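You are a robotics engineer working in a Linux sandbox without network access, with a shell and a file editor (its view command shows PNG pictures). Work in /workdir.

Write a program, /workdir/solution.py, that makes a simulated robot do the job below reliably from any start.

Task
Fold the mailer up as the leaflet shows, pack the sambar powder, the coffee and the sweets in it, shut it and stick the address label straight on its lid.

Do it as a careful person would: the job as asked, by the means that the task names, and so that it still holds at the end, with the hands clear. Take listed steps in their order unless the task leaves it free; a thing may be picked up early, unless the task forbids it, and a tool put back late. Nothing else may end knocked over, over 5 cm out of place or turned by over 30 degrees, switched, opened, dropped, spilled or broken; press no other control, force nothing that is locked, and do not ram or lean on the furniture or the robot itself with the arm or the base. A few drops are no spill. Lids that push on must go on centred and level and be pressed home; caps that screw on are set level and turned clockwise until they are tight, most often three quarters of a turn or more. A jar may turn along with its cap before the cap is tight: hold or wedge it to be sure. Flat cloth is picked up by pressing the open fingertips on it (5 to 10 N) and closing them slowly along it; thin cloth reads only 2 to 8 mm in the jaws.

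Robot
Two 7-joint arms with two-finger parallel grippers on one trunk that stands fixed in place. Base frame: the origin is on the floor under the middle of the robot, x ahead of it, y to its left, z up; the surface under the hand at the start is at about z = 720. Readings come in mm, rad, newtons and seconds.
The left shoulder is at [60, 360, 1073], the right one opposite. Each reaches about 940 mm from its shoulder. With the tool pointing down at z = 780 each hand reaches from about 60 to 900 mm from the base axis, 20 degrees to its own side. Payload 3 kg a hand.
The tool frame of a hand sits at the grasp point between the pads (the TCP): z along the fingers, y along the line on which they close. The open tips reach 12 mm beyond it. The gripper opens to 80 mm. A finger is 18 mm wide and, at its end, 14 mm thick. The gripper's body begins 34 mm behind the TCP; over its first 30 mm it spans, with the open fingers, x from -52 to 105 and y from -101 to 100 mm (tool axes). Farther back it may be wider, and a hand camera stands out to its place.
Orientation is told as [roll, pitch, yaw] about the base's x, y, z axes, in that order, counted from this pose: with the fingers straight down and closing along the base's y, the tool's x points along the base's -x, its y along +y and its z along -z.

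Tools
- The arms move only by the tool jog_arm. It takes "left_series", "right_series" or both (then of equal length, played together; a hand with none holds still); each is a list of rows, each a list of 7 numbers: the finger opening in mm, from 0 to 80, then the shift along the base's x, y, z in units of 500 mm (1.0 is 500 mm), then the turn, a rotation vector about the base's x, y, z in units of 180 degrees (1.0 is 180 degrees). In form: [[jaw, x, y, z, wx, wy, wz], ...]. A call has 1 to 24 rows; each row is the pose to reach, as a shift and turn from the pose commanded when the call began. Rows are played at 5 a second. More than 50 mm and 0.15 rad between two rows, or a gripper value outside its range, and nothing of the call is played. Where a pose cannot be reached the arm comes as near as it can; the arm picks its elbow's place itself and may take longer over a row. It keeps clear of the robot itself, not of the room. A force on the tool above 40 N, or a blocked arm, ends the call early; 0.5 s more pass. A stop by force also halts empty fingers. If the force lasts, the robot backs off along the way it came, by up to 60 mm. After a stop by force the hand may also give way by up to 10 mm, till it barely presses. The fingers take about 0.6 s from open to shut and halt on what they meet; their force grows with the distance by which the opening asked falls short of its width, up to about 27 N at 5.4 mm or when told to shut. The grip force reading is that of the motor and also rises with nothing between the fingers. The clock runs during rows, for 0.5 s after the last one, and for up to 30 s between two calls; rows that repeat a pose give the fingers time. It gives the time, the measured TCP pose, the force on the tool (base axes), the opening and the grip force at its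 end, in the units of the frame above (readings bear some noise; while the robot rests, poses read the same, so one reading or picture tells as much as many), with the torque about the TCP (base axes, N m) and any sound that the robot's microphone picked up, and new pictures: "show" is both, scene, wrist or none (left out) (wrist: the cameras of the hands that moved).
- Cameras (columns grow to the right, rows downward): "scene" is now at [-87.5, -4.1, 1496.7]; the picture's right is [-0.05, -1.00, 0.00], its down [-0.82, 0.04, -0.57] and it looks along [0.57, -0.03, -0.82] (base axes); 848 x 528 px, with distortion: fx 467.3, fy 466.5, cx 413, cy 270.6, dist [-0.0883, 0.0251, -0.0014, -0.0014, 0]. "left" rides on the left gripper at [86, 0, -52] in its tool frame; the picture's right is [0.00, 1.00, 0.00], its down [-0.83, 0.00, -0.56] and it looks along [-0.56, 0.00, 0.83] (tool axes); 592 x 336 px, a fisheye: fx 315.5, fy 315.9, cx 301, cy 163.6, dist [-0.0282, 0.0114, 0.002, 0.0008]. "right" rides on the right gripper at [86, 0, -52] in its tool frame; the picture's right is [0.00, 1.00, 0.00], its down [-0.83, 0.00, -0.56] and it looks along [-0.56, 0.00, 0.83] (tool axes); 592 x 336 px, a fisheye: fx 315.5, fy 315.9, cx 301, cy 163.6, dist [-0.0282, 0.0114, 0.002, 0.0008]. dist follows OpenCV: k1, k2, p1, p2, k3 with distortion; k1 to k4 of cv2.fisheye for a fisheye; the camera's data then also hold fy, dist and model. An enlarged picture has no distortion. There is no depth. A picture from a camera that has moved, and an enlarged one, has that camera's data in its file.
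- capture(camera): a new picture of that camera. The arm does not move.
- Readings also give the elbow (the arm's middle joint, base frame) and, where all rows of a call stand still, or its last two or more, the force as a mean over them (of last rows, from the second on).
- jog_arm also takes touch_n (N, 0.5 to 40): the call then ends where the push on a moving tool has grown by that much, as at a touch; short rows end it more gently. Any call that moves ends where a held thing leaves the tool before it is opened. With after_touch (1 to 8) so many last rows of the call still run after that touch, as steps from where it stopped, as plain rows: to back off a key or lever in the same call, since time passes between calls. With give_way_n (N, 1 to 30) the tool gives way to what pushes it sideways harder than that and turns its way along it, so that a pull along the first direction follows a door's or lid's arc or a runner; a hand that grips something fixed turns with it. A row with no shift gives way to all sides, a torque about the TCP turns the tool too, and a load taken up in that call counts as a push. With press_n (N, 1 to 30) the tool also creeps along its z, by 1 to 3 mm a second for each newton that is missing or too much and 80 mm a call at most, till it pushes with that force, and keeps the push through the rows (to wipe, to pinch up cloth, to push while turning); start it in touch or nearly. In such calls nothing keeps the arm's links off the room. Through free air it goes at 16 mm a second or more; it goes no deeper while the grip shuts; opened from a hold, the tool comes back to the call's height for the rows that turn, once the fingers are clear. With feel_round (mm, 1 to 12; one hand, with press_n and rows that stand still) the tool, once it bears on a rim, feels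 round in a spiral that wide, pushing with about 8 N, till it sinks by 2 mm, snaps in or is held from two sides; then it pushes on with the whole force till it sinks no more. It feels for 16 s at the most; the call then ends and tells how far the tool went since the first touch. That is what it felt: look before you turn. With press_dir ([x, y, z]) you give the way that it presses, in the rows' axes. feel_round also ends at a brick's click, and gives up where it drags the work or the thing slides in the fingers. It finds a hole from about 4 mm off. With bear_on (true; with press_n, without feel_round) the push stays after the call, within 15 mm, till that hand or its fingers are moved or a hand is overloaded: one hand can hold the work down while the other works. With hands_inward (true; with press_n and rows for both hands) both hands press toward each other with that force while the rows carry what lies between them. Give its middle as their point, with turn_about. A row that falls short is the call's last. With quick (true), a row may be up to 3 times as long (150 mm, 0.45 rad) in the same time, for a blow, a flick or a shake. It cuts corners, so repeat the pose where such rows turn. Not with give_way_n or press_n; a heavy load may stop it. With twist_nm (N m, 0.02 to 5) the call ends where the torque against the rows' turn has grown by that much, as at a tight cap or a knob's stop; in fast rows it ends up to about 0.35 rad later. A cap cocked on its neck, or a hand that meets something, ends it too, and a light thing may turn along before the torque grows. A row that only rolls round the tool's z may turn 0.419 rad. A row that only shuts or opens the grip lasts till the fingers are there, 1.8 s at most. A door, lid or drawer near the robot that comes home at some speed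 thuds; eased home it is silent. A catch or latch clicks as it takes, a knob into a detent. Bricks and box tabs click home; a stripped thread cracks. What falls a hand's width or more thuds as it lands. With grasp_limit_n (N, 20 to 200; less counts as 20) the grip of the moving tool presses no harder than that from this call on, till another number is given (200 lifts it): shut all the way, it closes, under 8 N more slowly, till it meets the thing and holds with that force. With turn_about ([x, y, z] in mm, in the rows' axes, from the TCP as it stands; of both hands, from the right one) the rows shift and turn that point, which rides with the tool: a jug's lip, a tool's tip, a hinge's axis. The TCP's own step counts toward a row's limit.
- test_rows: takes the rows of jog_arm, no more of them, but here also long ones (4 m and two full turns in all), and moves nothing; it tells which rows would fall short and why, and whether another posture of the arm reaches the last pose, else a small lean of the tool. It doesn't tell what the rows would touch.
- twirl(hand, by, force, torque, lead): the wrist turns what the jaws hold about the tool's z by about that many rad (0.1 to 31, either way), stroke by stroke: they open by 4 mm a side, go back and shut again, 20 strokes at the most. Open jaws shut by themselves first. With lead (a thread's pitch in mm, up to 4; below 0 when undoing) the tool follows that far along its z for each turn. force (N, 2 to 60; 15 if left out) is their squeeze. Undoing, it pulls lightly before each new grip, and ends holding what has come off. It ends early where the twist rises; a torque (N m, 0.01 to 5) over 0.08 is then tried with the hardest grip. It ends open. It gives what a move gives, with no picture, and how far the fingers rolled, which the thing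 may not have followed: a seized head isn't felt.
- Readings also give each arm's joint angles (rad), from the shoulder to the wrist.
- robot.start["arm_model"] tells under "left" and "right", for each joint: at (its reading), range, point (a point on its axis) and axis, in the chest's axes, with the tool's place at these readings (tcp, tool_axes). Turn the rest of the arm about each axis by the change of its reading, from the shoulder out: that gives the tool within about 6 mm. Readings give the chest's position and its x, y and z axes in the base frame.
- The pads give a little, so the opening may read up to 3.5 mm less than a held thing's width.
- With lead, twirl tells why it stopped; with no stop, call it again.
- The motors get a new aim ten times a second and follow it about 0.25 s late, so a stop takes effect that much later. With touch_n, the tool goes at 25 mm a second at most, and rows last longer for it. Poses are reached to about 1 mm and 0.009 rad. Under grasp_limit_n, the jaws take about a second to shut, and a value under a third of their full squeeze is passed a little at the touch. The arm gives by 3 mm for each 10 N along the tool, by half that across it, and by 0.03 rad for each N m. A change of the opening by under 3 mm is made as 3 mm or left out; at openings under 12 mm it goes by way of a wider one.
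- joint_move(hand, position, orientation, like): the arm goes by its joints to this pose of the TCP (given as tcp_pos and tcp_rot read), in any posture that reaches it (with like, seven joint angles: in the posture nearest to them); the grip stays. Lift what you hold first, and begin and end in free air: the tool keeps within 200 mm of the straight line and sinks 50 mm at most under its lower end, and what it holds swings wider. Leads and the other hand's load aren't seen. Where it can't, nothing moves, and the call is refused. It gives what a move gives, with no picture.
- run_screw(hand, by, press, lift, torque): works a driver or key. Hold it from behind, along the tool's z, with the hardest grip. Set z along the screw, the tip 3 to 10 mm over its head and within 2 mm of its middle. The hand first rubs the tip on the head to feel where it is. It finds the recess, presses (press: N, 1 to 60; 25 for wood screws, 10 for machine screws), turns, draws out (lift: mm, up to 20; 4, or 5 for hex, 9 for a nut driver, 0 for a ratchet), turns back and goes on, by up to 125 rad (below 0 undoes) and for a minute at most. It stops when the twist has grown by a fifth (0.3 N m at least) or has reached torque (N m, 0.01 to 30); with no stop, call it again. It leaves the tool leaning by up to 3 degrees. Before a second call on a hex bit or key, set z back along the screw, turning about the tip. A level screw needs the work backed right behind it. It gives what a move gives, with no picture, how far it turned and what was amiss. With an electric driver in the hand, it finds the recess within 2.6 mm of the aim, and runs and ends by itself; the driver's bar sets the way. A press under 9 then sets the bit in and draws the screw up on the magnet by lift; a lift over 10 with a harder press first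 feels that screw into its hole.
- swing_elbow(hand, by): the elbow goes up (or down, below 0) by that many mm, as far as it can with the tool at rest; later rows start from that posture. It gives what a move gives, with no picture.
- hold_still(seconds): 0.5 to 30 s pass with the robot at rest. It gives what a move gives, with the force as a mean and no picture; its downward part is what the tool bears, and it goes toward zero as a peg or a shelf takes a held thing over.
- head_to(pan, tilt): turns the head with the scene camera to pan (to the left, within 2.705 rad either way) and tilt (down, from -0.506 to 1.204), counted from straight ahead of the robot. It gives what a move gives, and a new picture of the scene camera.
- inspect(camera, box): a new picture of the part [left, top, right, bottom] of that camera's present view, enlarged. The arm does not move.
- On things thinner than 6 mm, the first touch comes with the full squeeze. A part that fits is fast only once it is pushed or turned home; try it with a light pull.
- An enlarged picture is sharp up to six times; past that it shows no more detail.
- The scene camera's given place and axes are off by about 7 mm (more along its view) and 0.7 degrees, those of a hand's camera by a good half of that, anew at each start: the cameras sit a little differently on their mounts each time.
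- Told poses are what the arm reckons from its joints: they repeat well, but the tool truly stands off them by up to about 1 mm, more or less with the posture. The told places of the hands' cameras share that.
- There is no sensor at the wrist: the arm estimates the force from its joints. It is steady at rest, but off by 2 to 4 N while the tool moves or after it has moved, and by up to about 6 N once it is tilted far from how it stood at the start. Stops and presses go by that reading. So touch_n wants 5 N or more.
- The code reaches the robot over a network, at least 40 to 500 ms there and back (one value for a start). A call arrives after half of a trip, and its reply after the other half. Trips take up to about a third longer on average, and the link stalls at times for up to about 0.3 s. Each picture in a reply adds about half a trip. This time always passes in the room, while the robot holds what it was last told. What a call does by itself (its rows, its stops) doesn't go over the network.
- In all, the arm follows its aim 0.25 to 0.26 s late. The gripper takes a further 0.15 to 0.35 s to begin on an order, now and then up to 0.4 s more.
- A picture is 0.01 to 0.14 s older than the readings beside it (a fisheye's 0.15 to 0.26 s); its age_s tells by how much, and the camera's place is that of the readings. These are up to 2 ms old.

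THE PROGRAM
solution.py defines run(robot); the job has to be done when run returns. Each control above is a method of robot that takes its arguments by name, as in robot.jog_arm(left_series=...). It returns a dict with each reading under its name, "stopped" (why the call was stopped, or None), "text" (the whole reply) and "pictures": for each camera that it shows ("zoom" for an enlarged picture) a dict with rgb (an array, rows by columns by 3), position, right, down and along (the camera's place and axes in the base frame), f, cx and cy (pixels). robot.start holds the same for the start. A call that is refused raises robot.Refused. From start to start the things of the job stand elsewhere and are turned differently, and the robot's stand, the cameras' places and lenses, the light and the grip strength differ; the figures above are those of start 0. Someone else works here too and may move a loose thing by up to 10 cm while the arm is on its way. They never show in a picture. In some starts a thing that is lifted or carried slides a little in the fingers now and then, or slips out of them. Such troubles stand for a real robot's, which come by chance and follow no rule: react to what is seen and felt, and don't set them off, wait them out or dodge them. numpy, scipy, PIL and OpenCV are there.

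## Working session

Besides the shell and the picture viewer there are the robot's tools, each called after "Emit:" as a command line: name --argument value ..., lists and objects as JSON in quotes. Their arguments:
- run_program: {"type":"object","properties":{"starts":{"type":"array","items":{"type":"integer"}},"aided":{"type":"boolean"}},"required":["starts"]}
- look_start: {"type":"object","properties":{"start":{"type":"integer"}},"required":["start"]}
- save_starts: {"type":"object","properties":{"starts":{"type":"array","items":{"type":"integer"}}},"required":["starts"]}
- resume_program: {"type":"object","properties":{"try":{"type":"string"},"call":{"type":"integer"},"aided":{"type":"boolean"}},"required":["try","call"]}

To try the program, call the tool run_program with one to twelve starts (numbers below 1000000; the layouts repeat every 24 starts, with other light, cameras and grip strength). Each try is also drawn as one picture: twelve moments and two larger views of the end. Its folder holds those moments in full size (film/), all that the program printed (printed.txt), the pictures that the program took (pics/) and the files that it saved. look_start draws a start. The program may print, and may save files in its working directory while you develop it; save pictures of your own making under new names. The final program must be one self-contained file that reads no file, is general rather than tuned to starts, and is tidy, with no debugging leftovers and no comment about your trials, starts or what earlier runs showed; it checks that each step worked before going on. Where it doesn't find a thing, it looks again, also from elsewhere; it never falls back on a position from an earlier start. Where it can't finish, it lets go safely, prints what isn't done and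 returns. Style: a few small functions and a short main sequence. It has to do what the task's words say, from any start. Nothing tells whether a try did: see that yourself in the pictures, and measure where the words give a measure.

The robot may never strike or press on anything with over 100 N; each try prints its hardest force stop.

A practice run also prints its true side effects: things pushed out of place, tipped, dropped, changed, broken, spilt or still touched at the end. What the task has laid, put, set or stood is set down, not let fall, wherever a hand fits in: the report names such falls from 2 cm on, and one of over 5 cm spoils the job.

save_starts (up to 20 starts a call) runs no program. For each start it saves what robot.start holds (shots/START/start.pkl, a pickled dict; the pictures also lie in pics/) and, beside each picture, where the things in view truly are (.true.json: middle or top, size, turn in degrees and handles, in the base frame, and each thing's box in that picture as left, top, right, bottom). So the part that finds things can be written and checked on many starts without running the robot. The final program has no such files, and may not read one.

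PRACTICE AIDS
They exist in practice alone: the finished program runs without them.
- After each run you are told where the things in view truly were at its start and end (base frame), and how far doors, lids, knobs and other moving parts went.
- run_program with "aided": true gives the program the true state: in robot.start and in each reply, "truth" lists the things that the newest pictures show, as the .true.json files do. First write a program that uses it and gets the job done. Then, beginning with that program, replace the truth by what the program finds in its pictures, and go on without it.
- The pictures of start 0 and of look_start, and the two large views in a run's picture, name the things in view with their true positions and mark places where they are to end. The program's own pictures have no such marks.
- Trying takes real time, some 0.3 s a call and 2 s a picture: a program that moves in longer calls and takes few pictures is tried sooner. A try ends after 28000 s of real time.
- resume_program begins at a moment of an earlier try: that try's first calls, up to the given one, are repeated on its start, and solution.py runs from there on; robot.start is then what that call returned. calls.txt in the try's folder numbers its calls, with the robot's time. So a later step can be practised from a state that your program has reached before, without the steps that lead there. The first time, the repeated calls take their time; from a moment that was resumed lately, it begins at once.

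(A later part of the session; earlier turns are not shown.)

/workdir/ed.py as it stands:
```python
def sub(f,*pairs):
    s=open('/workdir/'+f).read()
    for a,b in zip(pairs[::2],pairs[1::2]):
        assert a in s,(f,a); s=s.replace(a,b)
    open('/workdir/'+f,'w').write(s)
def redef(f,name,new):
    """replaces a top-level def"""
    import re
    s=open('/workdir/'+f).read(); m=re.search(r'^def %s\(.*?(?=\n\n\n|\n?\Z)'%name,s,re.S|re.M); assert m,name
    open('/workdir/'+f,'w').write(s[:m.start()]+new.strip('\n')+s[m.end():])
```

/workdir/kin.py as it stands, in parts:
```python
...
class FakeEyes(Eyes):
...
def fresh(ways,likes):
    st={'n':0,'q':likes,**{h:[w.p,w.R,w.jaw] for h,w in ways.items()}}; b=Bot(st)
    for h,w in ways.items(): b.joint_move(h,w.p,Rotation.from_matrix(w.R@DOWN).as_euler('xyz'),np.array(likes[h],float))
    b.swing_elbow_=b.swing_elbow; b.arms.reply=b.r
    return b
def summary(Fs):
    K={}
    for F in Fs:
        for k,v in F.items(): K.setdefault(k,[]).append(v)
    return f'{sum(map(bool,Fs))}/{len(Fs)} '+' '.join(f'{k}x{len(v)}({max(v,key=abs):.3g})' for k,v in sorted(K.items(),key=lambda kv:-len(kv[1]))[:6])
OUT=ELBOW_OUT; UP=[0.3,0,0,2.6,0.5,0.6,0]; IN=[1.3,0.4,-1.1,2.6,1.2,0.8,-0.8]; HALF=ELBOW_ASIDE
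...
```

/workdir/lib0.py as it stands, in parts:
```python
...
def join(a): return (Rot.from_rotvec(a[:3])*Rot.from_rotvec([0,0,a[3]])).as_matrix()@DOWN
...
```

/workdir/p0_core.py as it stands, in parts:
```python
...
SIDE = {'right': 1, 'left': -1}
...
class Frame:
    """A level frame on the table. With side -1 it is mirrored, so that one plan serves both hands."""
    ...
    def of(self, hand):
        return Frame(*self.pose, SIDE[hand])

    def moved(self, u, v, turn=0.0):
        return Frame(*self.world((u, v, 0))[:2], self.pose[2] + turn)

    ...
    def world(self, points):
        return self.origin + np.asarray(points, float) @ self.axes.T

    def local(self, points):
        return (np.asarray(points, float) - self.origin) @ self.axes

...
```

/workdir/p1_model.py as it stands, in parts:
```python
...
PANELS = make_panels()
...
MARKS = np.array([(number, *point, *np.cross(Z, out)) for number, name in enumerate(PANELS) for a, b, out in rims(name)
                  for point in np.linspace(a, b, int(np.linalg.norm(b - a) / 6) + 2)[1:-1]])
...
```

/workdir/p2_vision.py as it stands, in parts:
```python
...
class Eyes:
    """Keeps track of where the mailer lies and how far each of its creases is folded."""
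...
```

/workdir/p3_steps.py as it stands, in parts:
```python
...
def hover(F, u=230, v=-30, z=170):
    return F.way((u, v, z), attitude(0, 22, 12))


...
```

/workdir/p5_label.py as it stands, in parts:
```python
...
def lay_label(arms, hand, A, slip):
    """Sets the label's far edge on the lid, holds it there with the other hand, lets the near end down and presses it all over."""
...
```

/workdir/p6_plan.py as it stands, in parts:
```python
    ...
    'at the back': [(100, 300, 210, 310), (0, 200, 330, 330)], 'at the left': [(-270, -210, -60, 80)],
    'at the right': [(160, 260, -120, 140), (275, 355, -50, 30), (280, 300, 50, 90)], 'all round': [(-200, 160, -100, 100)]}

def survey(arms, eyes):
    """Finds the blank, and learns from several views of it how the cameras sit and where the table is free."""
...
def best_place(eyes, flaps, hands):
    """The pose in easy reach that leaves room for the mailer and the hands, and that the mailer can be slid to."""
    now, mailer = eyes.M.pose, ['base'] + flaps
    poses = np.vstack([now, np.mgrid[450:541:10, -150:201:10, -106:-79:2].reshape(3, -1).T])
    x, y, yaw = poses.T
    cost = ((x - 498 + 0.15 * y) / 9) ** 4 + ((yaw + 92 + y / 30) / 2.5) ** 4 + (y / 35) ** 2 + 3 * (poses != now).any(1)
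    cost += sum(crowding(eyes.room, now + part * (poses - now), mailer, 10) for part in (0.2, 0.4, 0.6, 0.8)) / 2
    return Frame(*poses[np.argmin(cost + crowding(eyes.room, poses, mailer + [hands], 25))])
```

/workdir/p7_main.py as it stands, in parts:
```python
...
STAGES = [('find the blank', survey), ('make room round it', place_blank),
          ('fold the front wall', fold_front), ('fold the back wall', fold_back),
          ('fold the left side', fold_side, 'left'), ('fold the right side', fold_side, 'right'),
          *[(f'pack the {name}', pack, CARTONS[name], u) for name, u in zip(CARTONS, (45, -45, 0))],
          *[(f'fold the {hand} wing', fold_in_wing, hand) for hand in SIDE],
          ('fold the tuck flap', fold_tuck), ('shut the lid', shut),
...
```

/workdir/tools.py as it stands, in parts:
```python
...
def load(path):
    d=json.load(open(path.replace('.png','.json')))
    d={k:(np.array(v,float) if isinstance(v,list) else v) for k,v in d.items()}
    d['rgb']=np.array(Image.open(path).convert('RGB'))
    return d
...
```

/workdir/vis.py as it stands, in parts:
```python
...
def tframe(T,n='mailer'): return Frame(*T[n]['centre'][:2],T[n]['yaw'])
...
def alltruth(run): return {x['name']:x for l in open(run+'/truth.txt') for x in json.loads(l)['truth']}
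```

View /workdir/runs/093_start21/film.png

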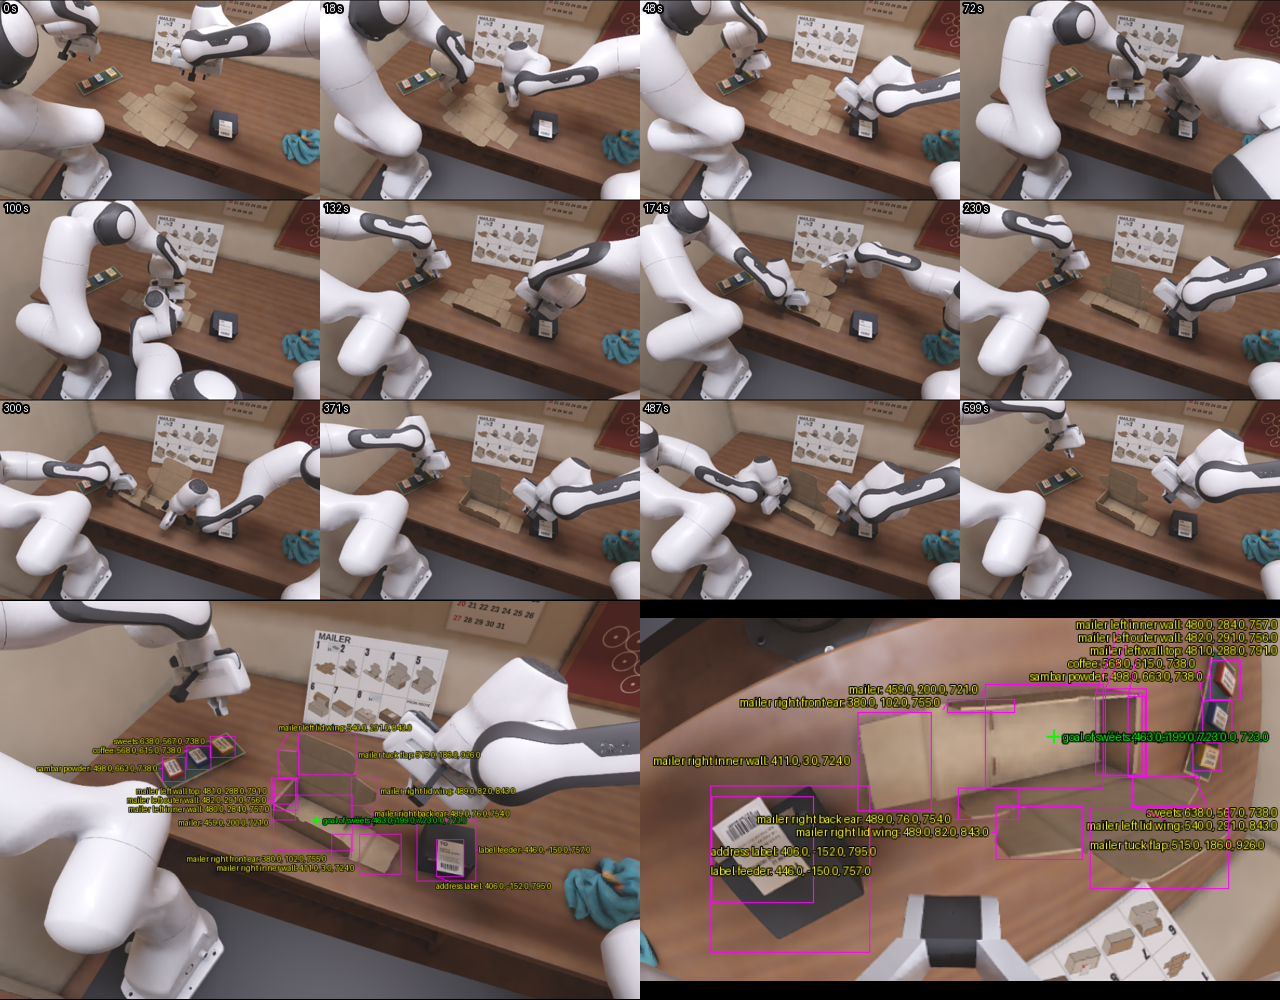

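```bash
cd /workdir && cat kin.py k6.py; cat k13.py | head -30; cat chk.py | head -40
```

```text
"""kinematic stand-in for the robot: min-norm IK along the rows"""
import vis
from vis import *
import pickle
ST=pickle.load(open('/workdir/shots/5/start.pkl','rb')); AM={h:{k:np.array(v,float) for k,v in m.items()} for h,m in ST['arm_model'].items() if h in SIDE}
I3=np.eye(3)
def skew(a): return np.array([[0,-a[2],a[1]],[a[2],0,-a[0]],[-a[1],a[0],0]])
for m in AM.values():
    m['axis']/=np.linalg.norm(m['axis'],axis=1,keepdims=True); m['K']=np.array([skew(a) for a in m['axis']]); m['K2']=m['K']@m['K']
def fk(hand,q):
    m=AM[hand]; d=np.asarray(q)-m['at']; Q=I3+np.sin(d)[:,None,None]*m['K']+(1-np.cos(d))[:,None,None]*m['K2']
    R=I3; t=np.array([0,0,1073.]); A=np.empty((7,3)); P=np.empty((7,3))
    for i in range(7):
        A[i]=R@m['axis'][i]; P[i]=R@m['point'][i]+t; R=R@Q[i]; t=P[i]-R@m['point'][i]
    tcp=R@m['tcp']+t; r=tcp-P
    J=np.vstack([(A[:,[1,2,0]]*r[:,[2,0,1]]-A[:,[2,0,1]]*r[:,[1,2,0]]).T/1000,A.T*PAR['wr']])
    return tcp,R@m['tool_axes'].T,J,P
PAR=dict(wr=0.3,lam=1e-4,k=0.0,W=np.ones(7))
def ik(hand,p0,R0,q,n=25):
    rg=AM[hand]['range']; q=np.array(q,float)
    for i in range(n):
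        p,R,J,P=fk(hand,q); D=R0@R.T; e=np.r_[(p0-p)/1000,PAR['wr']*0.5*np.array([D[2,1]-D[1,2],D[0,2]-D[2,0],D[1,0]-D[0,1]])]
        if np.linalg.norm(e)<2e-4: break
        W=PAR['W'].copy()
        for _ in range(2):
            dq=W*(J.T@np.linalg.solve((J*W)@J.T+PAR['lam']*np.eye(6),e)); out=((q<=rg[:,0])&(dq<0))|((q>=rg[:,1])&(dq>0))
            if not out.any(): break
            W[out]=0
        q=np.clip(q+dq*min(1,0.1/np.abs(dq).max()),rg[:,0],rg[:,1])
    return q,np.linalg.norm(e)*1000,P
class Bot:
    class Refused(Exception): pass
    def __init__(s,st):
        s.start=ST; s.r=dict(ST); s.r['text']='click'; s.t=0; s.held=2.7; s.n=st['n']; s.q={h:np.array(st['q'][h]) for h in SIDE}; s.rows=[]; s.calls={}; s.swings=[]
        s.arms=Arms(s); s.arms.at={h:Way(np.array(st[h][0]),np.array(st[h][1]),st[h][2],FAST) for h in SIDE}; s.w=dict(s.arms.at); s.P={h:fk(h,s.q[h])[3] for h in SIDE}
    def out(s):
        s.r=dict(s.r); s.r['t']=s.t; s.n+=1; s.calls[s.n]=dict(s.q)
        for h in SIDE: s.r[h+'_elbow']=s.P[h][3]; s.r[h+'_joint angles']=s.q[h]
        return s.r
    def jog_arm(s,**kw):
        if 'grasp_limit_n' in kw: s.held=43.5 if kw['grasp_limit_n']==20 else 2.7
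        H=[h for h in SIDE if h+'_series' in kw]; at=dict(s.w); n=len(kw[H[0]+'_series'])
        import sys; f=sys._getframe(1)
        while f.f_code.co_name in('play','move','move_both','move_carton'): f=f.f_back
        if f.f_code.co_name.startswith('hold_'): s.held=10 if 'side' in f.f_code.co_name else 2.7
        for i in range(n):
            for h in H:
                a=np.array(kw[h+'_series'][i]); w=s.w[h]=Way(at[h].p+500*a[1:4],Rotation.from_rotvec(a[4:]*np.pi).as_matrix()@at[h].R,a[0],0)
                q0=s.q[h]; s.q[h],e,s.P[h]=ik(h,w.p,w.R,q0); s.r[h+'_finger_gap']=max(s.held,a[0])
                s.rows.append(dict(step=f.f_code.co_name,n=s.n+1,hand=h,q=s.q[h],dq=np.abs(s.q[h]-q0).max(),e=e,P=dict(s.P),w=dict(s.w),Q=dict(s.q),**({'M':s.eyes.M} if hasattr(s,'eyes') else {})))
        s.t+=n*0.2+0.7; return s.out()
    def test_rows(s,**kw): return {'text':''}
    def hold_still(s,seconds): s.t+=seconds; return s.out()
    def capture(s,**kw): s.t+=0.2; return s.out()
    def inspect(s,**kw): r=s.capture(); r['pictures']['zoom']=r['pictures']['scene']; return r
    def slide(s,h,score,n=150):
        for _ in range(n):
            N=np.linalg.svd(fk(h,s.q[h])[2])[2][-1]; C=[ik(h,s.w[h].p,s.w[h].R,s.q[h]+d*N) for d in(0,0.05,-0.05)]
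            k=min(range(3),key=lambda k:score(C[k][0],C[k][2]))
            if k==0: break
            s.q[h],_,s.P[h]=C[k]
    def swing_elbow(s,hand,by):
        z=s.P[hand][3][2]+by; s.slide(hand,lambda q,P:abs(P[3][2]-z)); s.t+=2; return s.out()
    def joint_move(s,hand,position,orientation,like):
        w=s.w[hand]=Way(np.array(position),Rotation.from_euler('xyz',orientation).as_matrix()@DOWN,0,0)
        q0=s.q[hand]; s.q[hand],e,s.P[hand]=ik(hand,w.p,w.R,like,100); s.slide(hand,lambda q,P:np.linalg.norm(q-like)); s.t+=1+np.abs(q0-s.q[hand]).max()
        if hasattr(s,'eyes'):
            for q in np.linspace(q0,s.q[hand],9):
                B,r=body(hand,q,0,SIDE[hand]); B=s.eyes.M.of(hand).local(B); near=(B[:,1]>-10-r)&(B[:,1]<90+r)&(B[:,2]-r<245)
                s.swings.append((min((B[:,2]-r).min()-80,np.min(np.r_[99,(B[:,0]-r-np.where(B[:,2]-r<165,143,90))[near]])),s.n,hand))
        return s.out()
class FakeEyes(Eyes):
    S=None
    def __init__(s,bot,x,room):
        n=bot.n; Eyes.__init__(s,bot); bot.n=n; s.M=Frame(*x['M']); s.folds=dict(x['folds']); s.room=room; bot.eyes=s
    def view(s,name): s.robot.n+=2; return getattr(s,'scene',None) or View(s.cameras[name],ST['pictures'][name])
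    def look(s,*a):
        s.robot.t+=3; s.robot.n+=5
        if s.S and s.robot.n in s.S: s.M=Frame(*s.S[s.robot.n]['extra']['M'])
        return s.M
def states(run): return {s['n']:s for s in map(json.loads,open(run+'/states.txt'))}
def seg(a,b,n): return np.linspace(a,b,n)
_HP=np.array([(0,y,-55) for y in np.linspace(-80,80,7)]+[(0,y,-78) for y in np.linspace(-65,65,5)]+[(-36,0,-62),(91,0,-67),(55,0,-70)]+[(0,0,z) for z in(-120,-150,-180,-210,-240)],float)
_HR=np.r_[[22]*7,[31]*5,19,20,12,44,44,45,45,45]
NAMES=['palm']*12+['block','cam','cam']+['l7']*5+['fing']*2+['l6']*4+['bulge']*4+['fore']*5
def body(hand,q,jaw,sg=1):
    p,R,J,P=fk(hand,q); A=J[3:].T/PAR['wr']; W=P[5]; side=sg*A[5]; up=A[4]*np.sign(A[4]@(P[3]-W))
    pts=np.vstack([_HP@R.T+p,[p+s*(jaw/2+7)*R[:,1] for s in(-1,1)],seg(W,W+80*side,4),seg(W+80*side+40*up,W+70*side+200*up,4),seg(W+210*up,W+384*up,5)])
    return pts,np.r_[_HR,12,12,[62]*4,[42]*4,[65]*5]
def apart(q,jaws,sg=1):
    (a,ra),(b,rb)=(body(h,q[h],jaws[h],sg*SIDE[h]) for h in SIDE); D=np.linalg.norm(a[:,None]-b,axis=2)-ra[:,None]-rb; i,j=np.unravel_index(D.argmin(),D.shape)
    return D.min(),NAMES[i],NAMES[j]
_UP=np.isin(list(PANELS),carried_by('lid'))[MARKS[:,0].astype(int)]
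def lid_cloud(angles): return np.vstack([placed(Frame(0,0,0),panel_poses({'back':a}),MARKS[_UP][::2])[0]-[0,0,720] for a in angles])
SWEEP,STAND=lid_cloud(range(70,147,4)),lid_cloud((70,80,90,97))
def self_gap(h,q):
    B,r=body(h,q,0,SIDE[h]); P=fk(h,q)[3]; col=np.vstack([seg(P[0],P[0]-330*Z,7),seg(P[0],P[0]+0.4*(P[2]-P[0]),3)])
    return (np.linalg.norm(B[:27,None]-col,axis=2)-r[:27,None]).min()
def flags(rows,wall=520,gap=0,M=None):
    F={}
    def flag(r,tag,v,worse=max):
        k=r['step']+'.'+r['hand'][0]+':'+tag; F[k]=worse(F.get(k,v),v)
    for r in rows:
        q=r['q']; rg=AM[r['hand']]['range']
        if q[3]>2.97: flag(r,'near',q[3])
        if q[3]>2.6 and self_gap(r['hand'],q)<160: flag(r,'body',self_gap(r['hand'],q),min)
        if q[3]<0.75: flag(r,'far',q[3],min)
        for j in(0,2,4):
            if q[j]>rg[j,1]-0.1 or q[j]<rg[j,0]+0.1: flag(r,f'q{j+1}',abs(q[j]))
        if r['dq']>0.5: flag(r,'dq',r['dq'])
        if np.linalg.norm(r['w']['left'].p-r['w']['right'].p)<400:
            a,i,j=apart(r['Q'],{h:r['w'][h].jaw for h in SIDE})
            if a<gap-4*(i[0]+j[0] in('pp','bc','cb')): flag(r,f'{i}-{j}',a,min)
        if r['hand']=='left' and r['P']['left'][3][1]>max(wall,r['w']['left'].p[1]+40): flag(r,'wall',r['P']['left'][3][1])
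        if r['P'][r['hand']][3][2]<960: flag(r,'elz',r['P'][r['hand']][3][2],min)
        if M and r['step'] not in('drag','place_blank','fold_front','pry_front','crease_front','lift_back','shut_lid','stick_label','label','peel_label') and not(r['step']=='seek' and r['hand']=='right'):
            sw=r['step'] in('swing_back','crease_back'); h='left' if sw else r['hand']; B,rr=body(h,r['Q'][h],0,SIDE[h]); k=np.r_[17:20,22:len(B)]
            d=(np.linalg.norm(r.get('M',M).local(B[k])[:,None]-(SWEEP if sw else STAND),axis=2)-rr[k,None]).min()
            if d<(-12 if r['step']=='roll_side' else 10): flag(r,'lid-arm',d,min)
        if r['e']>2: flag(r,'ERR',r['e']); break
    return F
def fresh(ways,likes):
    st={'n':0,'q':likes,**{h:[w.p,w.R,w.jaw] for h,w in ways.items()}}; b=Bot(st)
    for h,w in ways.items(): b.joint_move(h,w.p,Rotation.from_matrix(w.R@DOWN).as_euler('xyz'),np.array(likes[h],float))
    b.swing_elbow_=b.swing_elbow; b.arms.reply=b.r
    return b
def summary(Fs):
    K={}
    for F in Fs:
        for k,v in F.items(): K.setdefault(k,[]).append(v)
    return f'{sum(map(bool,Fs))}/{len(Fs)} '+' '.join(f'{k}x{len(v)}({max(v,key=abs):.3g})' for k,v in sorted(K.items(),key=lambda kv:-len(kv[1]))[:6])
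OUT=ELBOW_OUT; UP=[0.3,0,0,2.6,0.5,0.6,0]; IN=[1.3,0.4,-1.1,2.6,1.2,0.8,-0.8]; HALF=ELBOW_ASIDE
rng=np.random.default_rng(1)
POSES=[Frame(*p) for p in rng.uniform((430,-130,-112),(520,130,-75),(16,3))]
"""map of box poses that work for a stage: k6.py stage..."""
from kin import *
from multiprocessing import Pool
import sys
def code(F):
    F={k:v for k,v in F.items() if not k.startswith('crease_front') or 'ERR' in k or 'body' in k}
    k=' '.join(F)
    for c,t in (('E','ERR'),('B','body'),('C','-'),('5',':q'),('W','wall'),('N','near'),('F','far'),('d','dq'),('z','elz'),('.','')):
        if t in k: return c
def job(a):
    n,pose=a; M=Frame(*pose)
    b=fresh({h:hover(M.of(h)) for h in SIDE},{'left':UP,'right':OUT}); e=FakeEyes(b,{'M':pose,'folds':dict.fromkeys(PANELS,0)},None)
    vis.place_box=lambda *a:None
    if n==13: b.arms.move('right',[label_grip(M.moved(250,0),11,-6,190,step=25)]); b.rows=[]; stick_label(b.arms,M.moved(20,-3))
    else: STAGES[n][1](b.arms,e,*STAGES[n][2:])
    F=flags(b.rows,575+max(0,M.pose[1]+50),M=M); return code(F),F
XS,YS,WS=(440,465,490,515,540),(200,150,100,50,0,-50,-100,-150),(-78,-88,-98,-108)
if __name__=='__main__':
  print(WS,YS)
  for n in map(int,sys.argv[1:]):
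    A=[(n,(x,y,w)) for x in XS for w in WS for y in YS]; O=Pool(2).map(job,A)
    R=np.array([o[0] for o in O]).reshape(len(XS),len(WS),len(YS)); print(STAGES[n][0],summary([o[1] for o in O]))
    for x,row in zip(XS,R): print(x,'  '.join(''.join(c) for c in row))
"""pack + label over the 12 layouts"""
from kin import *
from multiprocessing import Pool
import sys
def job(s):
    T={}
    for l in map(json.loads,open(f'runs/069_start{s}/truth.txt')): T.update({x['name']:x for x in l['truth']})
    room=np.load(f'runs/069_start{s}/room.npy'); o=f'{s}'
    class E0: pass
    e=E0(); e.M=tframe(T); e.room=room
    for fl,h in ((['left','right','flat'],'at the back'),(['left','right'],'at the left'),(['right'],'at the right'),([],'all round')): e.M=best_place(e,fl,h)
    M=e.M; A=tframe(T,'address label'); o+=f' M{M.pose.round()} A{A.pose.round()}'
    def fp(view,patch,F,z,reach,swing=90):
        n=([n for n,p in CARTONS.items() if p is patch]+['address label'])[0]
        if z in(21,70): return F,0.9
        G=tframe(T,n); return Frame(*G.pose[:2],(G.pose[2]+180)%180-180),0.9
    vis.find_patch=fp
    def hang(arms,eyes,hand):
        A = eyes.M.of(hand).moved(20, 30).of(hand); arms.move(hand, [label_grip(A, 11, -30, 200, 0, 25, slope) for slope in (60, 90)]); return np.zeros(5)
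    vis.hang_label=hang
    for st in ((6,7,8),(13,14)):
        b=fresh({h:hover(M.of(h)) for h in SIDE},{'left':UP,'right':OUT}); e=FakeEyes(b,{'M':M.pose,'folds':dict.fromkeys(PANELS,0)},room)
        for n in st: STAGES[n][1](b.arms,e,*STAGES[n][2:])
        F=flags(b.rows,575+max(0,M.pose[1]+50),M=M if st[0]==6 else None); o+=' | '+' '.join(f'{k}={v:.3g}' for k,v in F.items()).replace('_label','')
    return o+' '+b.arms.labeller
print('\n'.join(Pool(2).map(job,range(24,36))))
"""offline clearance + arm checks"""
exec(open('/workdir/p0_core.py').read()); exec(open('/workdir/p1_model.py').read())
import pickle
_S={}
for n,(par,pt,ax,ol) in PANELS.items():
    ol=np.array(ol,float); P=[]
    for a,b in zip(ol,np.roll(ol,-1,0)): P+=list(np.linspace(a,b,int(np.linalg.norm(b-a)/1.5)+2))
    lo,hi=ol.min(0),ol.max(0)
    P+=[(u,v) for u in np.arange(lo[0],hi[0],3) for v in np.arange(lo[1],hi[1],3) if cv2.pointPolygonTest(ol.astype(np.float32),(float(u),float(v)),False)>0]
    _S[n]=np.c_[np.array(P),np.full(len(P),1.5)]
def sbox(q,lo,hi):
    d=np.maximum(np.array(lo)-q,q-np.array(hi)); return np.linalg.norm(np.maximum(d,0),axis=1)+np.minimum(d.max(1),0)
BOX={'palm':[((-21,-101,-60),(21,101,-34)),((-31,-101,-100),(31,101,-60))],'block':[((-52,-16,-82),(-28,16,-45))],'cam':[((75,-16,-85),(108,16,-50)),((25,-7,-85),(75,7,-58))]}
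def sdf(q,j):
    o={k:np.min([sbox(q,*b) for b in B],0) for k,B in BOX.items()}
    for nm,s in(('fout',-1),('fin',1)):
        y=s*q[:,1]-j/2; d=np.c_[np.abs(q[:,0])-9,np.maximum(-y,(y-13.5-0.31*(12.4-q[:,2]))*0.955),np.maximum(q[:,2]-12.4,-34-q[:,2])]
        o[nm]=np.linalg.norm(np.maximum(d,0),axis=1)+np.minimum(d.max(1),0)
    d=np.c_[np.hypot(q[:,0],q[:,1])-np.where(q[:,2]<-150,55,44),np.maximum(q[:,2]+100,-290-q[:,2])]
    o['wrist']=np.linalg.norm(np.maximum(d,0),axis=1)+np.minimum(d.max(1),0)
    return o
def hand_pts(j):
    P=[(x,y,z) for B in BOX.values() for lo,hi in B for x in(lo[0],hi[0]) for y in(lo[1],hi[1]) for z in(lo[2],hi[2])]
    return np.array(P,float)
F0=Frame(0,0,0)
def clear(w,folds,T=None,lim=10,F=F0,label=''):
    """w: world waypoint in frame F; T: extra (R,t) on the mailer"""
    po=panel_poses(folds); out=[]
    for n in PANELS:
        R,t=po[n]; P=_S[n]@R.T+t
        if T: P=P@T[0].T+T[1]
        q=(F.world(P)-w.p)@w.R
        for k,d in sdf(q,w.jaw).items():
            if d.min()-1.5<lim: out.append((d.min()-1.5,k,n))
    H=F.local(hand_pts(w.jaw)@w.R.T+w.p); low=H[H[:,2]<80]
    print(label,f'zmin {H[:,2].min():.0f} umax(z<80) {low[:,0].max() if len(low) else 0:.0f} |',', '.join(f'{k}-{n.replace("right ","R").replace("left ","L")} {d:.0f}' for d,k,n in sorted(out)))
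AM=pickle.load(open('/workdir/shots/5/start.pkl','rb'))['arm_model']
def fk(hand,q):
    m=AM[hand]; R=np.eye(3); t=np.zeros(3); A=[];P=[]
    for i in range(7):
```

```bash
cd /workdir && export OMP_NUM_THREADS=1; cat > k16.py <<'E'
"""right-side stage far to the left: kinematic flags"""
from k6 import *
XS,YS,WS=(420,440,460,480,500),(200,220,240,260,280),(-94,-100,-106,-112)
A=[(5,(x,y,w)) for x in XS for w in WS for y in YS]; O=Pool(2).map(job,A)
R=np.array([o[0] for o in O]).reshape(len(XS),len(WS),len(YS)); print(WS,YS,summary([o[1] for o in O]))
for x,row in zip(XS,R): print(x,'  '.join(''.join(c) for c in row))
for a,o in zip(A,O):
    if a[1] in((460,200,-106),(460,240,-106),(440,240,-106),(460,240,-100),(440,260,-112)): print(a[1],' '.join(f'{k}={v:.3g}' for k,v in o[1].items()))
E
python3 k16.py
cat > k17.py <<'E'
"""footprint of the hand's low parts per step, in the box frame"""
from kin import *
BOX=[((-21,-101,-60),(21,101,-34)),((-31,-101,-100),(31,101,-60)),((-52,-16,-82),(-28,16,-45)),((75,-16,-85),(108,16,-50)),((25,-7,-85),(75,7,-58)),((-44,-44,-200),(44,44,-100))]
HP=np.vstack([np.mgrid[lo[0]:hi[0]:3j,lo[1]:hi[1]:9j,lo[2]:hi[2]:5j].reshape(3,-1).T for lo,hi in BOX])
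def cloud(w): return np.vstack([HP,[(x,s*(w.jaw/2+14),12) for x in(-9,9) for s in(-1,1)]])@w.R.T+w.p
if __name__=='__main__':
  pose=(490,0,-92); M=Frame(*pose); vis.place_box=lambda *a:M; print('v:',*[f'{v:4d}' for v in range(-160,321,40)])
  for n in (2,3,5,9,11,12):
    b=fresh({h:hover(M.of(h)) for h in SIDE},{'left':UP,'right':OUT}); e=FakeEyes(b,{'M':pose,'folds':dict.fromkeys(PANELS,0)},None); vis.best_place=lambda *a:M
    STAGES[n][1](b.arms,e,*STAGES[n][2:]); S={}
    for r in b.rows:
        if r['hand']=='right': P=M.local(cloud(r['w']['right'])); S.setdefault(r['step'],[]).append(P[P[:,2]<84])
    for k,P in S.items():
        P=np.vstack(P)
        if len(P) and P[:,0].max()>150: print('  ',*[f'{P[abs(P[:,1]-v)<=20,0].max(initial=0):4.0f}' for v in range(-160,321,40)],k)
E
python3 k17.py
```

```text
v: -160 -120  -80  -40    0   40   80  120  160  200  240  280  320
    153  153   85    0    0    0    0    0    0    0    0    0    0 pry_front
    152  151  151  151   64    0    0    0    0    0    0    0    0 crease_front
      0    0    0    0    0    0    0    0    0    0  284  284  176 lift_back
      0  199  242  268  281  313  307  222  194    0    0    0    0 push_back_ear
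      0  252  252  252  252  158    0    0    0    0    0    0    0 push_front_ear
      0    0    0  358  358  262    0    0    0    0    0    0    0 raise_side
      0  106  105  193  193  105    0    0    0    0    0    0    0 roll_side
      0    0    0  168  173  163    0    0    0    0    0    0    0 crease_tuckmultiprocessing.pool.RemoteTraceback: 
"""
Traceback (most recent call last):
  File "/workdir/k6.py", line 15, in job
    else: STAGES[n][1](b.arms,e,*STAGES[n][2:])
          ~~~~~~~~~~~~^^^^^^^^^^^^^^^^^^^^^^^^^
  File "<string>", line 74, in fold_side
  File "<string>", line 59, in best_place
  File "<string>", line 59, in <genexpr>
  File "<string>", line 50, in crowding
  File "<string>", line 48, in sample
cv2.error: OpenCV(4.12.0) /io/opencv/modules/imgproc/src/imgwarp.cpp:694: error: (-215:Assertion failed) !ssize.empty() in function 'remapBilinear'

"""

The above exception was the direct cause of the following exception:

Traceback (most recent call last):
  File "/workdir/k16.py", line 4, in <module>
    A=[(5,(x,y,w)) for x in XS for w in WS for y in YS]; O=Pool(2).map(job,A)
                                                           ~~~~~~~~~~~^^^^^^^
cv2.error: OpenCV(4.12.0) /io/opencv/modules/imgproc/src/imgwarp.cpp:694: error: (-215:Assertion failed) !ssize.empty() in function 'remapBilinear'
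```

```bash
cd /workdir && export OMP_NUM_THREADS=1; sed -i 's/vis.place_box=lambda \*a:None/vis.place_box=vis.best_place=lambda *a:M/' k6.py; python3 k16.py 2>&1 | tail -12
```

```text
(-94, -100, -106, -112) (200, 220, 240, 260, 280) 73/100 hold_front.l:bodyx40(160) push_back_ear.r:ERRx27(12.9) push_front_ear.r:ERRx15(42.1) let_go.l:bodyx12(160) raise_side.l:bodyx10(159) square_back.r:dqx9(1.49)
420 BBBBB  EEEEE  EEEEE  EEEEd
440 BBBBB  BBBBB  EEEEE  EEEdE
460 BBBBB  BB...  EEEEE  EEdEE
480 .....  .....  EEEEE  dEEEE
500 ....F  .....  .....  EEEEE
(440, 240, -106) hold_front.l:body=157 push_back_ear.r:ERR=3.68
(440, 260, -112) push_back_ear.r:dq=0.529 square_back.r:dq=0.883
(460, 240, -100) 
(460, 200, -106) push_front_ear.r:ERR=42.1
(460, 240, -106) push_front_ear.r:ERR=38.2
```

```bash
cd /workdir && export OMP_NUM_THREADS=1; mkdir -p rooms; cat > q24.py <<'E'
"""room maps + truth of all 24 layouts -> rooms/N.pkl"""
from vis import *
import pickle
from multiprocessing import Pool
NEW={12:(517,-269,-61,474,410,-82),13:(453,-253,-58,546,473,116),14:(471,-273,-117,452,480,69),15:(448,-426,-98,485,322,-146),16:(479,-397,-64,504,362,94),17:(415,-271,-77,703,470,-176),
18:(473,-257,-118,715,431,139),19:(390,-445,-60,403,282,-101),20:(426,-189,-115,573,491,101),21:(447,-152,-86,568,615,-124),22:(417,-507,-125,516,301,30),23:(410,-204,-108,541,563,179)}
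class R:
    def __init__(s,run): s.P=[p for p in sorted(glob.glob(run+'/pics/*.png')) if '/000_' not in p]
    def hold_still(s,**k): pass
    def capture(s,camera): p=s.P.pop(0); assert camera in p,(p,camera); return {'pictures':{camera:load(p)}}
    def inspect(s,**k): return s.capture('zoom')
class A:
    at={'right':0}
    def move_both(s,*a): pass
    unwind=move_both
def job(n):
    run=f'runs/093_start{n}' if n>11 else f'runs/069_start{n+24}'
    if n>11: e=Eyes(R(run)); survey(A(),e); room,M,F,B=e.room,e.M.pose,NEW[n][:3],NEW[n][3:]
    else:
        T=alltruth(run); room=np.load(run+'/room.npy'); M=tframe(T).pose; L=tframe(T,'address label'); F=L.moved(0,41).pose; B=tframe(T,'coffee').pose
    pickle.dump((room,M,F,B),open(f'rooms/{n}.pkl','wb'))
Pool(2).map(job,range(24))
E
python3 q24.py 2>&1 | tail -3
cat > k18.py <<'E'
"""plans for all 24 layouts, with the true clearance of hand and flaps from feeder / goods"""
from k17 import *
pose=(490,0,-92); M0=Frame(*pose); bp=best_place; vis.place_box=vis.best_place=lambda *a:M0; CL={}
for n in (3,4,5,11):
    b=fresh({h:hover(M0.of(h)) for h in SIDE},{'left':UP,'right':OUT}); e=FakeEyes(b,{'M':pose,'folds':dict.fromkeys(PANELS,0)},None); STAGES[n][1](b.arms,e,*STAGES[n][2:])
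    P=np.vstack([M0.local(cloud(r['w'][r['hand']])) for r in b.rows]); P=np.unique((P[P[:,2]<110]/3).round(),axis=0)*3
    fl=MARKS[:,1:4] if n==3 else np.array([(u,v,2) for u in {4:(-240,240),5:(-95,240),11:(-95,95)}[n] for v in range(-50,51,10)]); CL[n]=np.vstack([P,fl])
def sbox(q,lo,hi):
    d=np.maximum(np.array(lo)-q,q-np.array(hi)); return (np.linalg.norm(np.maximum(d,0),axis=1)+np.minimum(d.max(1),0)).min()
def plan(k):
    room,M,F,B=pickle.load(open(f'rooms/{k}.pkl','rb')); e.room,e.M=room,Frame(*M); F,B=Frame(*F),Frame(*B); o=[]
    for n,fl,h in ((3,['left','right','flat'],'at the back'),(4,['left','right'],'at the left'),(5,['right'],'at the right'),(11,[],'all round')):
        e.M=bp(e,fl,h); W=e.M.world(CL[n]); o.append((n,e.M.pose,min(sbox(F.local(W),(-60,-59,-99),(60,59,75)),sbox(F.local(W),(-30,-84,72),(30,0,77))),min(sbox(B.local(W),(-65,-135,-99),(65,135,9)),sbox(B.local(W),(-42,-110,0),(42,110,27)))))
    return o
if __name__=='__main__':
  for k in range(24):
    o=plan(k)
    if min(min(x[2:]) for x in o)<22 or max(abs(x[1][1]) for x in o)>=150: print(k,' | '.join(f'{p[0]:.0f} {p[1]:.0f} {p[2]:.0f} f{min(f,99):.0f} g{min(g,99):.0f}' for n,p,f,g in o))
E
python3 k18.py
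```

```text
0 520 -100 -92 f20 g1 | 530 -110 -92 f7 g6 | 500 20 -92 f18 g-3 | 510 -110 -88 f74 g99
1 500 -110 -86 f30 g25 | 500 -120 -84 f15 g6 | 500 0 -92 f28 g26 | 510 -100 -88 f99 g99
2 490 40 -94 f35 g51 | 490 40 -94 f29 g44 | 470 110 -98 f22 g57 | 500 0 -92 f58 g99
3 460 160 -100 f55 g14 | 490 120 -94 f35 g16 | 480 200 -94 f-1 g64 | 490 50 -96 f37 g99
4 490 -80 -90 f52 g9 | 520 -120 -90 f8 g6 | 490 20 -92 f31 g30 | 510 -80 -90 f99 g99
5 500 -10 -92 f99 g21 | 500 -50 -90 f65 g22 | 500 10 -94 f34 g99 | 500 -10 -92 f99 g99
6 490 50 -94 f20 g35 | 490 50 -94 f16 g19 | 470 170 -98 f19 g66 | 500 0 -92 f40 g99
7 470 60 -98 f99 g16 | 500 0 -92 f99 g23 | 490 20 -92 f28 g88 | 490 20 -92 f99 g99
8 480 120 -96 f28 g42 | 480 120 -96 f24 g24 | 460 190 -102 f8 g97 | 490 40 -94 f17 g99
9 480 60 -96 f24 g40 | 480 60 -96 f21 g35 | 470 160 -100 f27 g46 | 500 0 -92 f30 g99
10 510 -20 -90 f57 g12 | 510 -40 -90 f33 g6 | 490 60 -94 f23 g48 | 500 0 -92 f99 g99
11 480 90 -98 f26 g22 | 490 80 -96 f13 g6 | 460 170 -100 f9 g42 | 500 10 -92 f17 g99
12 470 80 -96 f50 g12 | 480 60 -96 f20 g6 | 470 150 -98 f32 g44 | 500 0 -92 f24 g99
13 480 100 -94 f35 g12 | 480 80 -94 f11 g6 | 460 200 -98 f34 g44 | 500 10 -92 f14 g99
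14 470 110 -98 f67 g12 | 490 70 -94 f26 g9 | 470 170 -100 f22 g70 | 500 0 -92 f30 g99
15 490 -60 -94 f70 g0 | 520 -100 -88 f28 g6 | 490 20 -92 f26 g59 | 500 -40 -90 f99 g99
16 500 0 -92 f81 g20 | 500 0 -92 f77 g6 | 490 60 -94 f27 g70 | 490 60 -94 f99 g99
17 470 120 -96 f82 g62 | 490 60 -94 f21 g64 | 470 180 -98 f26 g99 | 500 0 -92 f32 g99
18 490 80 -94 f22 g53 | 480 80 -94 f18 g28 | 470 180 -100 f20 g99 | 500 0 -92 f13 g99
19 490 -50 -94 f83 g8 | 510 -100 -88 f61 g6 | 500 0 -92 f32 g53 | 500 -30 -92 f99 g99
20 480 140 -98 f23 g12 | 480 130 -96 f9 g6 | 460 200 -104 f-9 g54 | 490 60 -96 f18 g99
21 470 180 -98 f30 g78 | 470 180 -98 f24 g54 | 460 200 -104 f-16 g99 | 490 90 -94 f3 g99
22 500 -100 -92 f99 g12 | 520 -140 -88 f78 g15 | 500 0 -92 f76 g57 | 510 -70 -90 f99 g99
23 480 120 -98 f30 g31 | 480 120 -98 f25 g6 | 460 200 -102 f-5 g70 | 490 40 -94 f23 g99
```

```bash
cd /workdir && export OMP_NUM_THREADS=1; python3 - <<'E'
from k17 import *
pose=(490,0,-92); M=Frame(*pose); vis.place_box=vis.best_place=lambda *a:M; print('v:',*[f'{v:4d}' for v in range(-200,321,40)])
for n in (3,9,11,12,14):
    b=fresh({h:hover(M.of(h)) for h in SIDE},{'left':UP,'right':OUT}); e=FakeEyes(b,{'M':pose,'folds':dict.fromkeys(PANELS,0)},None)
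    if n==14: lay_label(b.arms,'right',M.moved(18,0),np.zeros(5))
    else: STAGES[n][1](b.arms,e,*STAGES[n][2:])
    S={}
    for r in b.rows:
        if r['hand']=='right': P=M.local(cloud(r['w']['right'])); S.setdefault(r['step'],[]).append(P[P[:,2]<95])
    for k,P in S.items():
        P=np.vstack(P)
        if len(P) and P[:,0].max()>150: print('  ',*[f'{P[abs(P[:,1]-v)<=20,0].max(initial=0):4.0f}' for v in range(-200,321,40)],k,P[P[:,0]>150,2].min().round())
E
python3 - <<'E'
from ed import *
sub('p6_plan.py',"np.mgrid[450:541:10, -150:201:10, -106:-79:2]","np.mgrid[460:541:10, -160:281:10, -102:-79:2]",
"""    cost = ((x - 498 + 0.15 * y) / 9) ** 4 + ((yaw + 92 + y / 30) / 2.5) ** 4 + (y / 35) ** 2 + 3 * (poses != now).any(1)
""","""    left = np.minimum(y, 140)
    cost = ((x - 498 + 0.15 * left) / 9) ** 4 + ((yaw + 92 + left / 30) / 2.5) ** 4 + y * left / 1200 + 3 * (poses != now).any(1)
""","(280, 300, 50, 90)], 'all round': [(-200, 160, -100, 100)]","(290, 310, 50, 90)], 'all round': [(-200, 180, -100, 100)]")
E
python3 k18.py
```

```text
v: -200 -160 -120  -80  -40    0   40   80  120  160  200  240  280  320
      0    0    0    0    0    0    0    0    0  185  234  292  292  188 lift_back 8.0
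      0    0    0    0    0  145  151  151   79   79    0    0    0    0 crease_back 89.0
      0    0    0    0    0    0  191  191  191    0    0    0    0    0 fold_wing 95.0
      0    0    0  164  173  173  163    0    0    0    0    0    0    0 crease_tuck 67.0
0 520 -100 -92 f20 g1 | 530 -110 -92 f7 g6 | 500 20 -92 f18 g-3 | 510 -110 -88 f74 g99
1 500 -110 -86 f30 g25 | 500 -120 -84 f15 g6 | 500 0 -92 f28 g26 | 510 -100 -88 f99 g99
3 460 160 -100 f55 g14 | 490 120 -94 f35 g16 | 480 250 -96 f34 g42 | 490 70 -96 f53 g99
4 490 -80 -90 f52 g9 | 520 -120 -90 f8 g6 | 490 20 -92 f31 g30 | 510 -80 -90 f99 g99
5 500 -10 -92 f99 g21 | 500 -50 -90 f65 g22 | 500 10 -94 f34 g99 | 500 -10 -92 f99 g99
6 490 50 -94 f20 g35 | 490 50 -94 f16 g19 | 480 170 -96 f20 g65 | 500 0 -92 f40 g99
7 470 60 -98 f99 g16 | 500 0 -92 f99 g23 | 490 20 -92 f28 g88 | 490 20 -92 f99 g99
8 480 120 -96 f28 g42 | 480 120 -96 f24 g24 | 480 230 -98 f17 g70 | 490 60 -94 f34 g99
9 480 60 -96 f24 g40 | 480 60 -96 f21 g35 | 480 170 -98 f26 g46 | 500 0 -92 f30 g99
10 510 -20 -90 f57 g12 | 510 -40 -90 f33 g6 | 490 60 -94 f23 g48 | 500 0 -92 f99 g99
11 480 90 -98 f26 g22 | 490 80 -96 f13 g6 | 470 200 -98 f20 g38 | 490 30 -94 f31 g99
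12 470 80 -96 f50 g12 | 480 60 -96 f20 g6 | 470 150 -98 f32 g44 | 490 20 -92 f46 g99
13 480 100 -94 f35 g12 | 480 80 -94 f11 g6 | 480 200 -98 f25 g42 | 490 30 -94 f28 g99
14 470 110 -98 f67 g12 | 490 70 -94 f26 g9 | 480 180 -96 f21 g67 | 500 10 -92 f39 g99
15 490 -60 -94 f70 g0 | 520 -100 -88 f28 g6 | 490 20 -92 f26 g59 | 500 -40 -90 f99 g99
16 500 0 -92 f81 g20 | 500 0 -92 f77 g6 | 490 60 -94 f27 g70 | 490 60 -94 f99 g99
17 470 110 -98 f71 g59 | 490 60 -94 f21 g64 | 480 180 -96 f22 g99 | 500 0 -92 f32 g99
18 490 80 -94 f22 g53 | 480 80 -94 f18 g28 | 480 200 -96 f23 g87 | 490 20 -92 f30 g99
19 490 -50 -94 f83 g8 | 510 -100 -88 f61 g6 | 500 0 -92 f32 g53 | 500 -30 -92 f99 g99
20 480 140 -98 f23 g12 | 480 130 -96 f9 g6 | 480 260 -96 f20 g43 | 490 80 -96 f36 g99
21 480 180 -96 f29 g76 | 480 180 -96 f24 g54 | 480 280 -98 f17 g99 | 480 110 -94 f24 g99
22 500 -100 -92 f99 g12 | 520 -140 -88 f78 g15 | 500 0 -92 f76 g57 | 510 -70 -90 f99 g99
23 480 120 -98 f30 g31 | 480 120 -98 f25 g6 | 480 240 -96 f25 g58 | 490 60 -94 f42 g99
```

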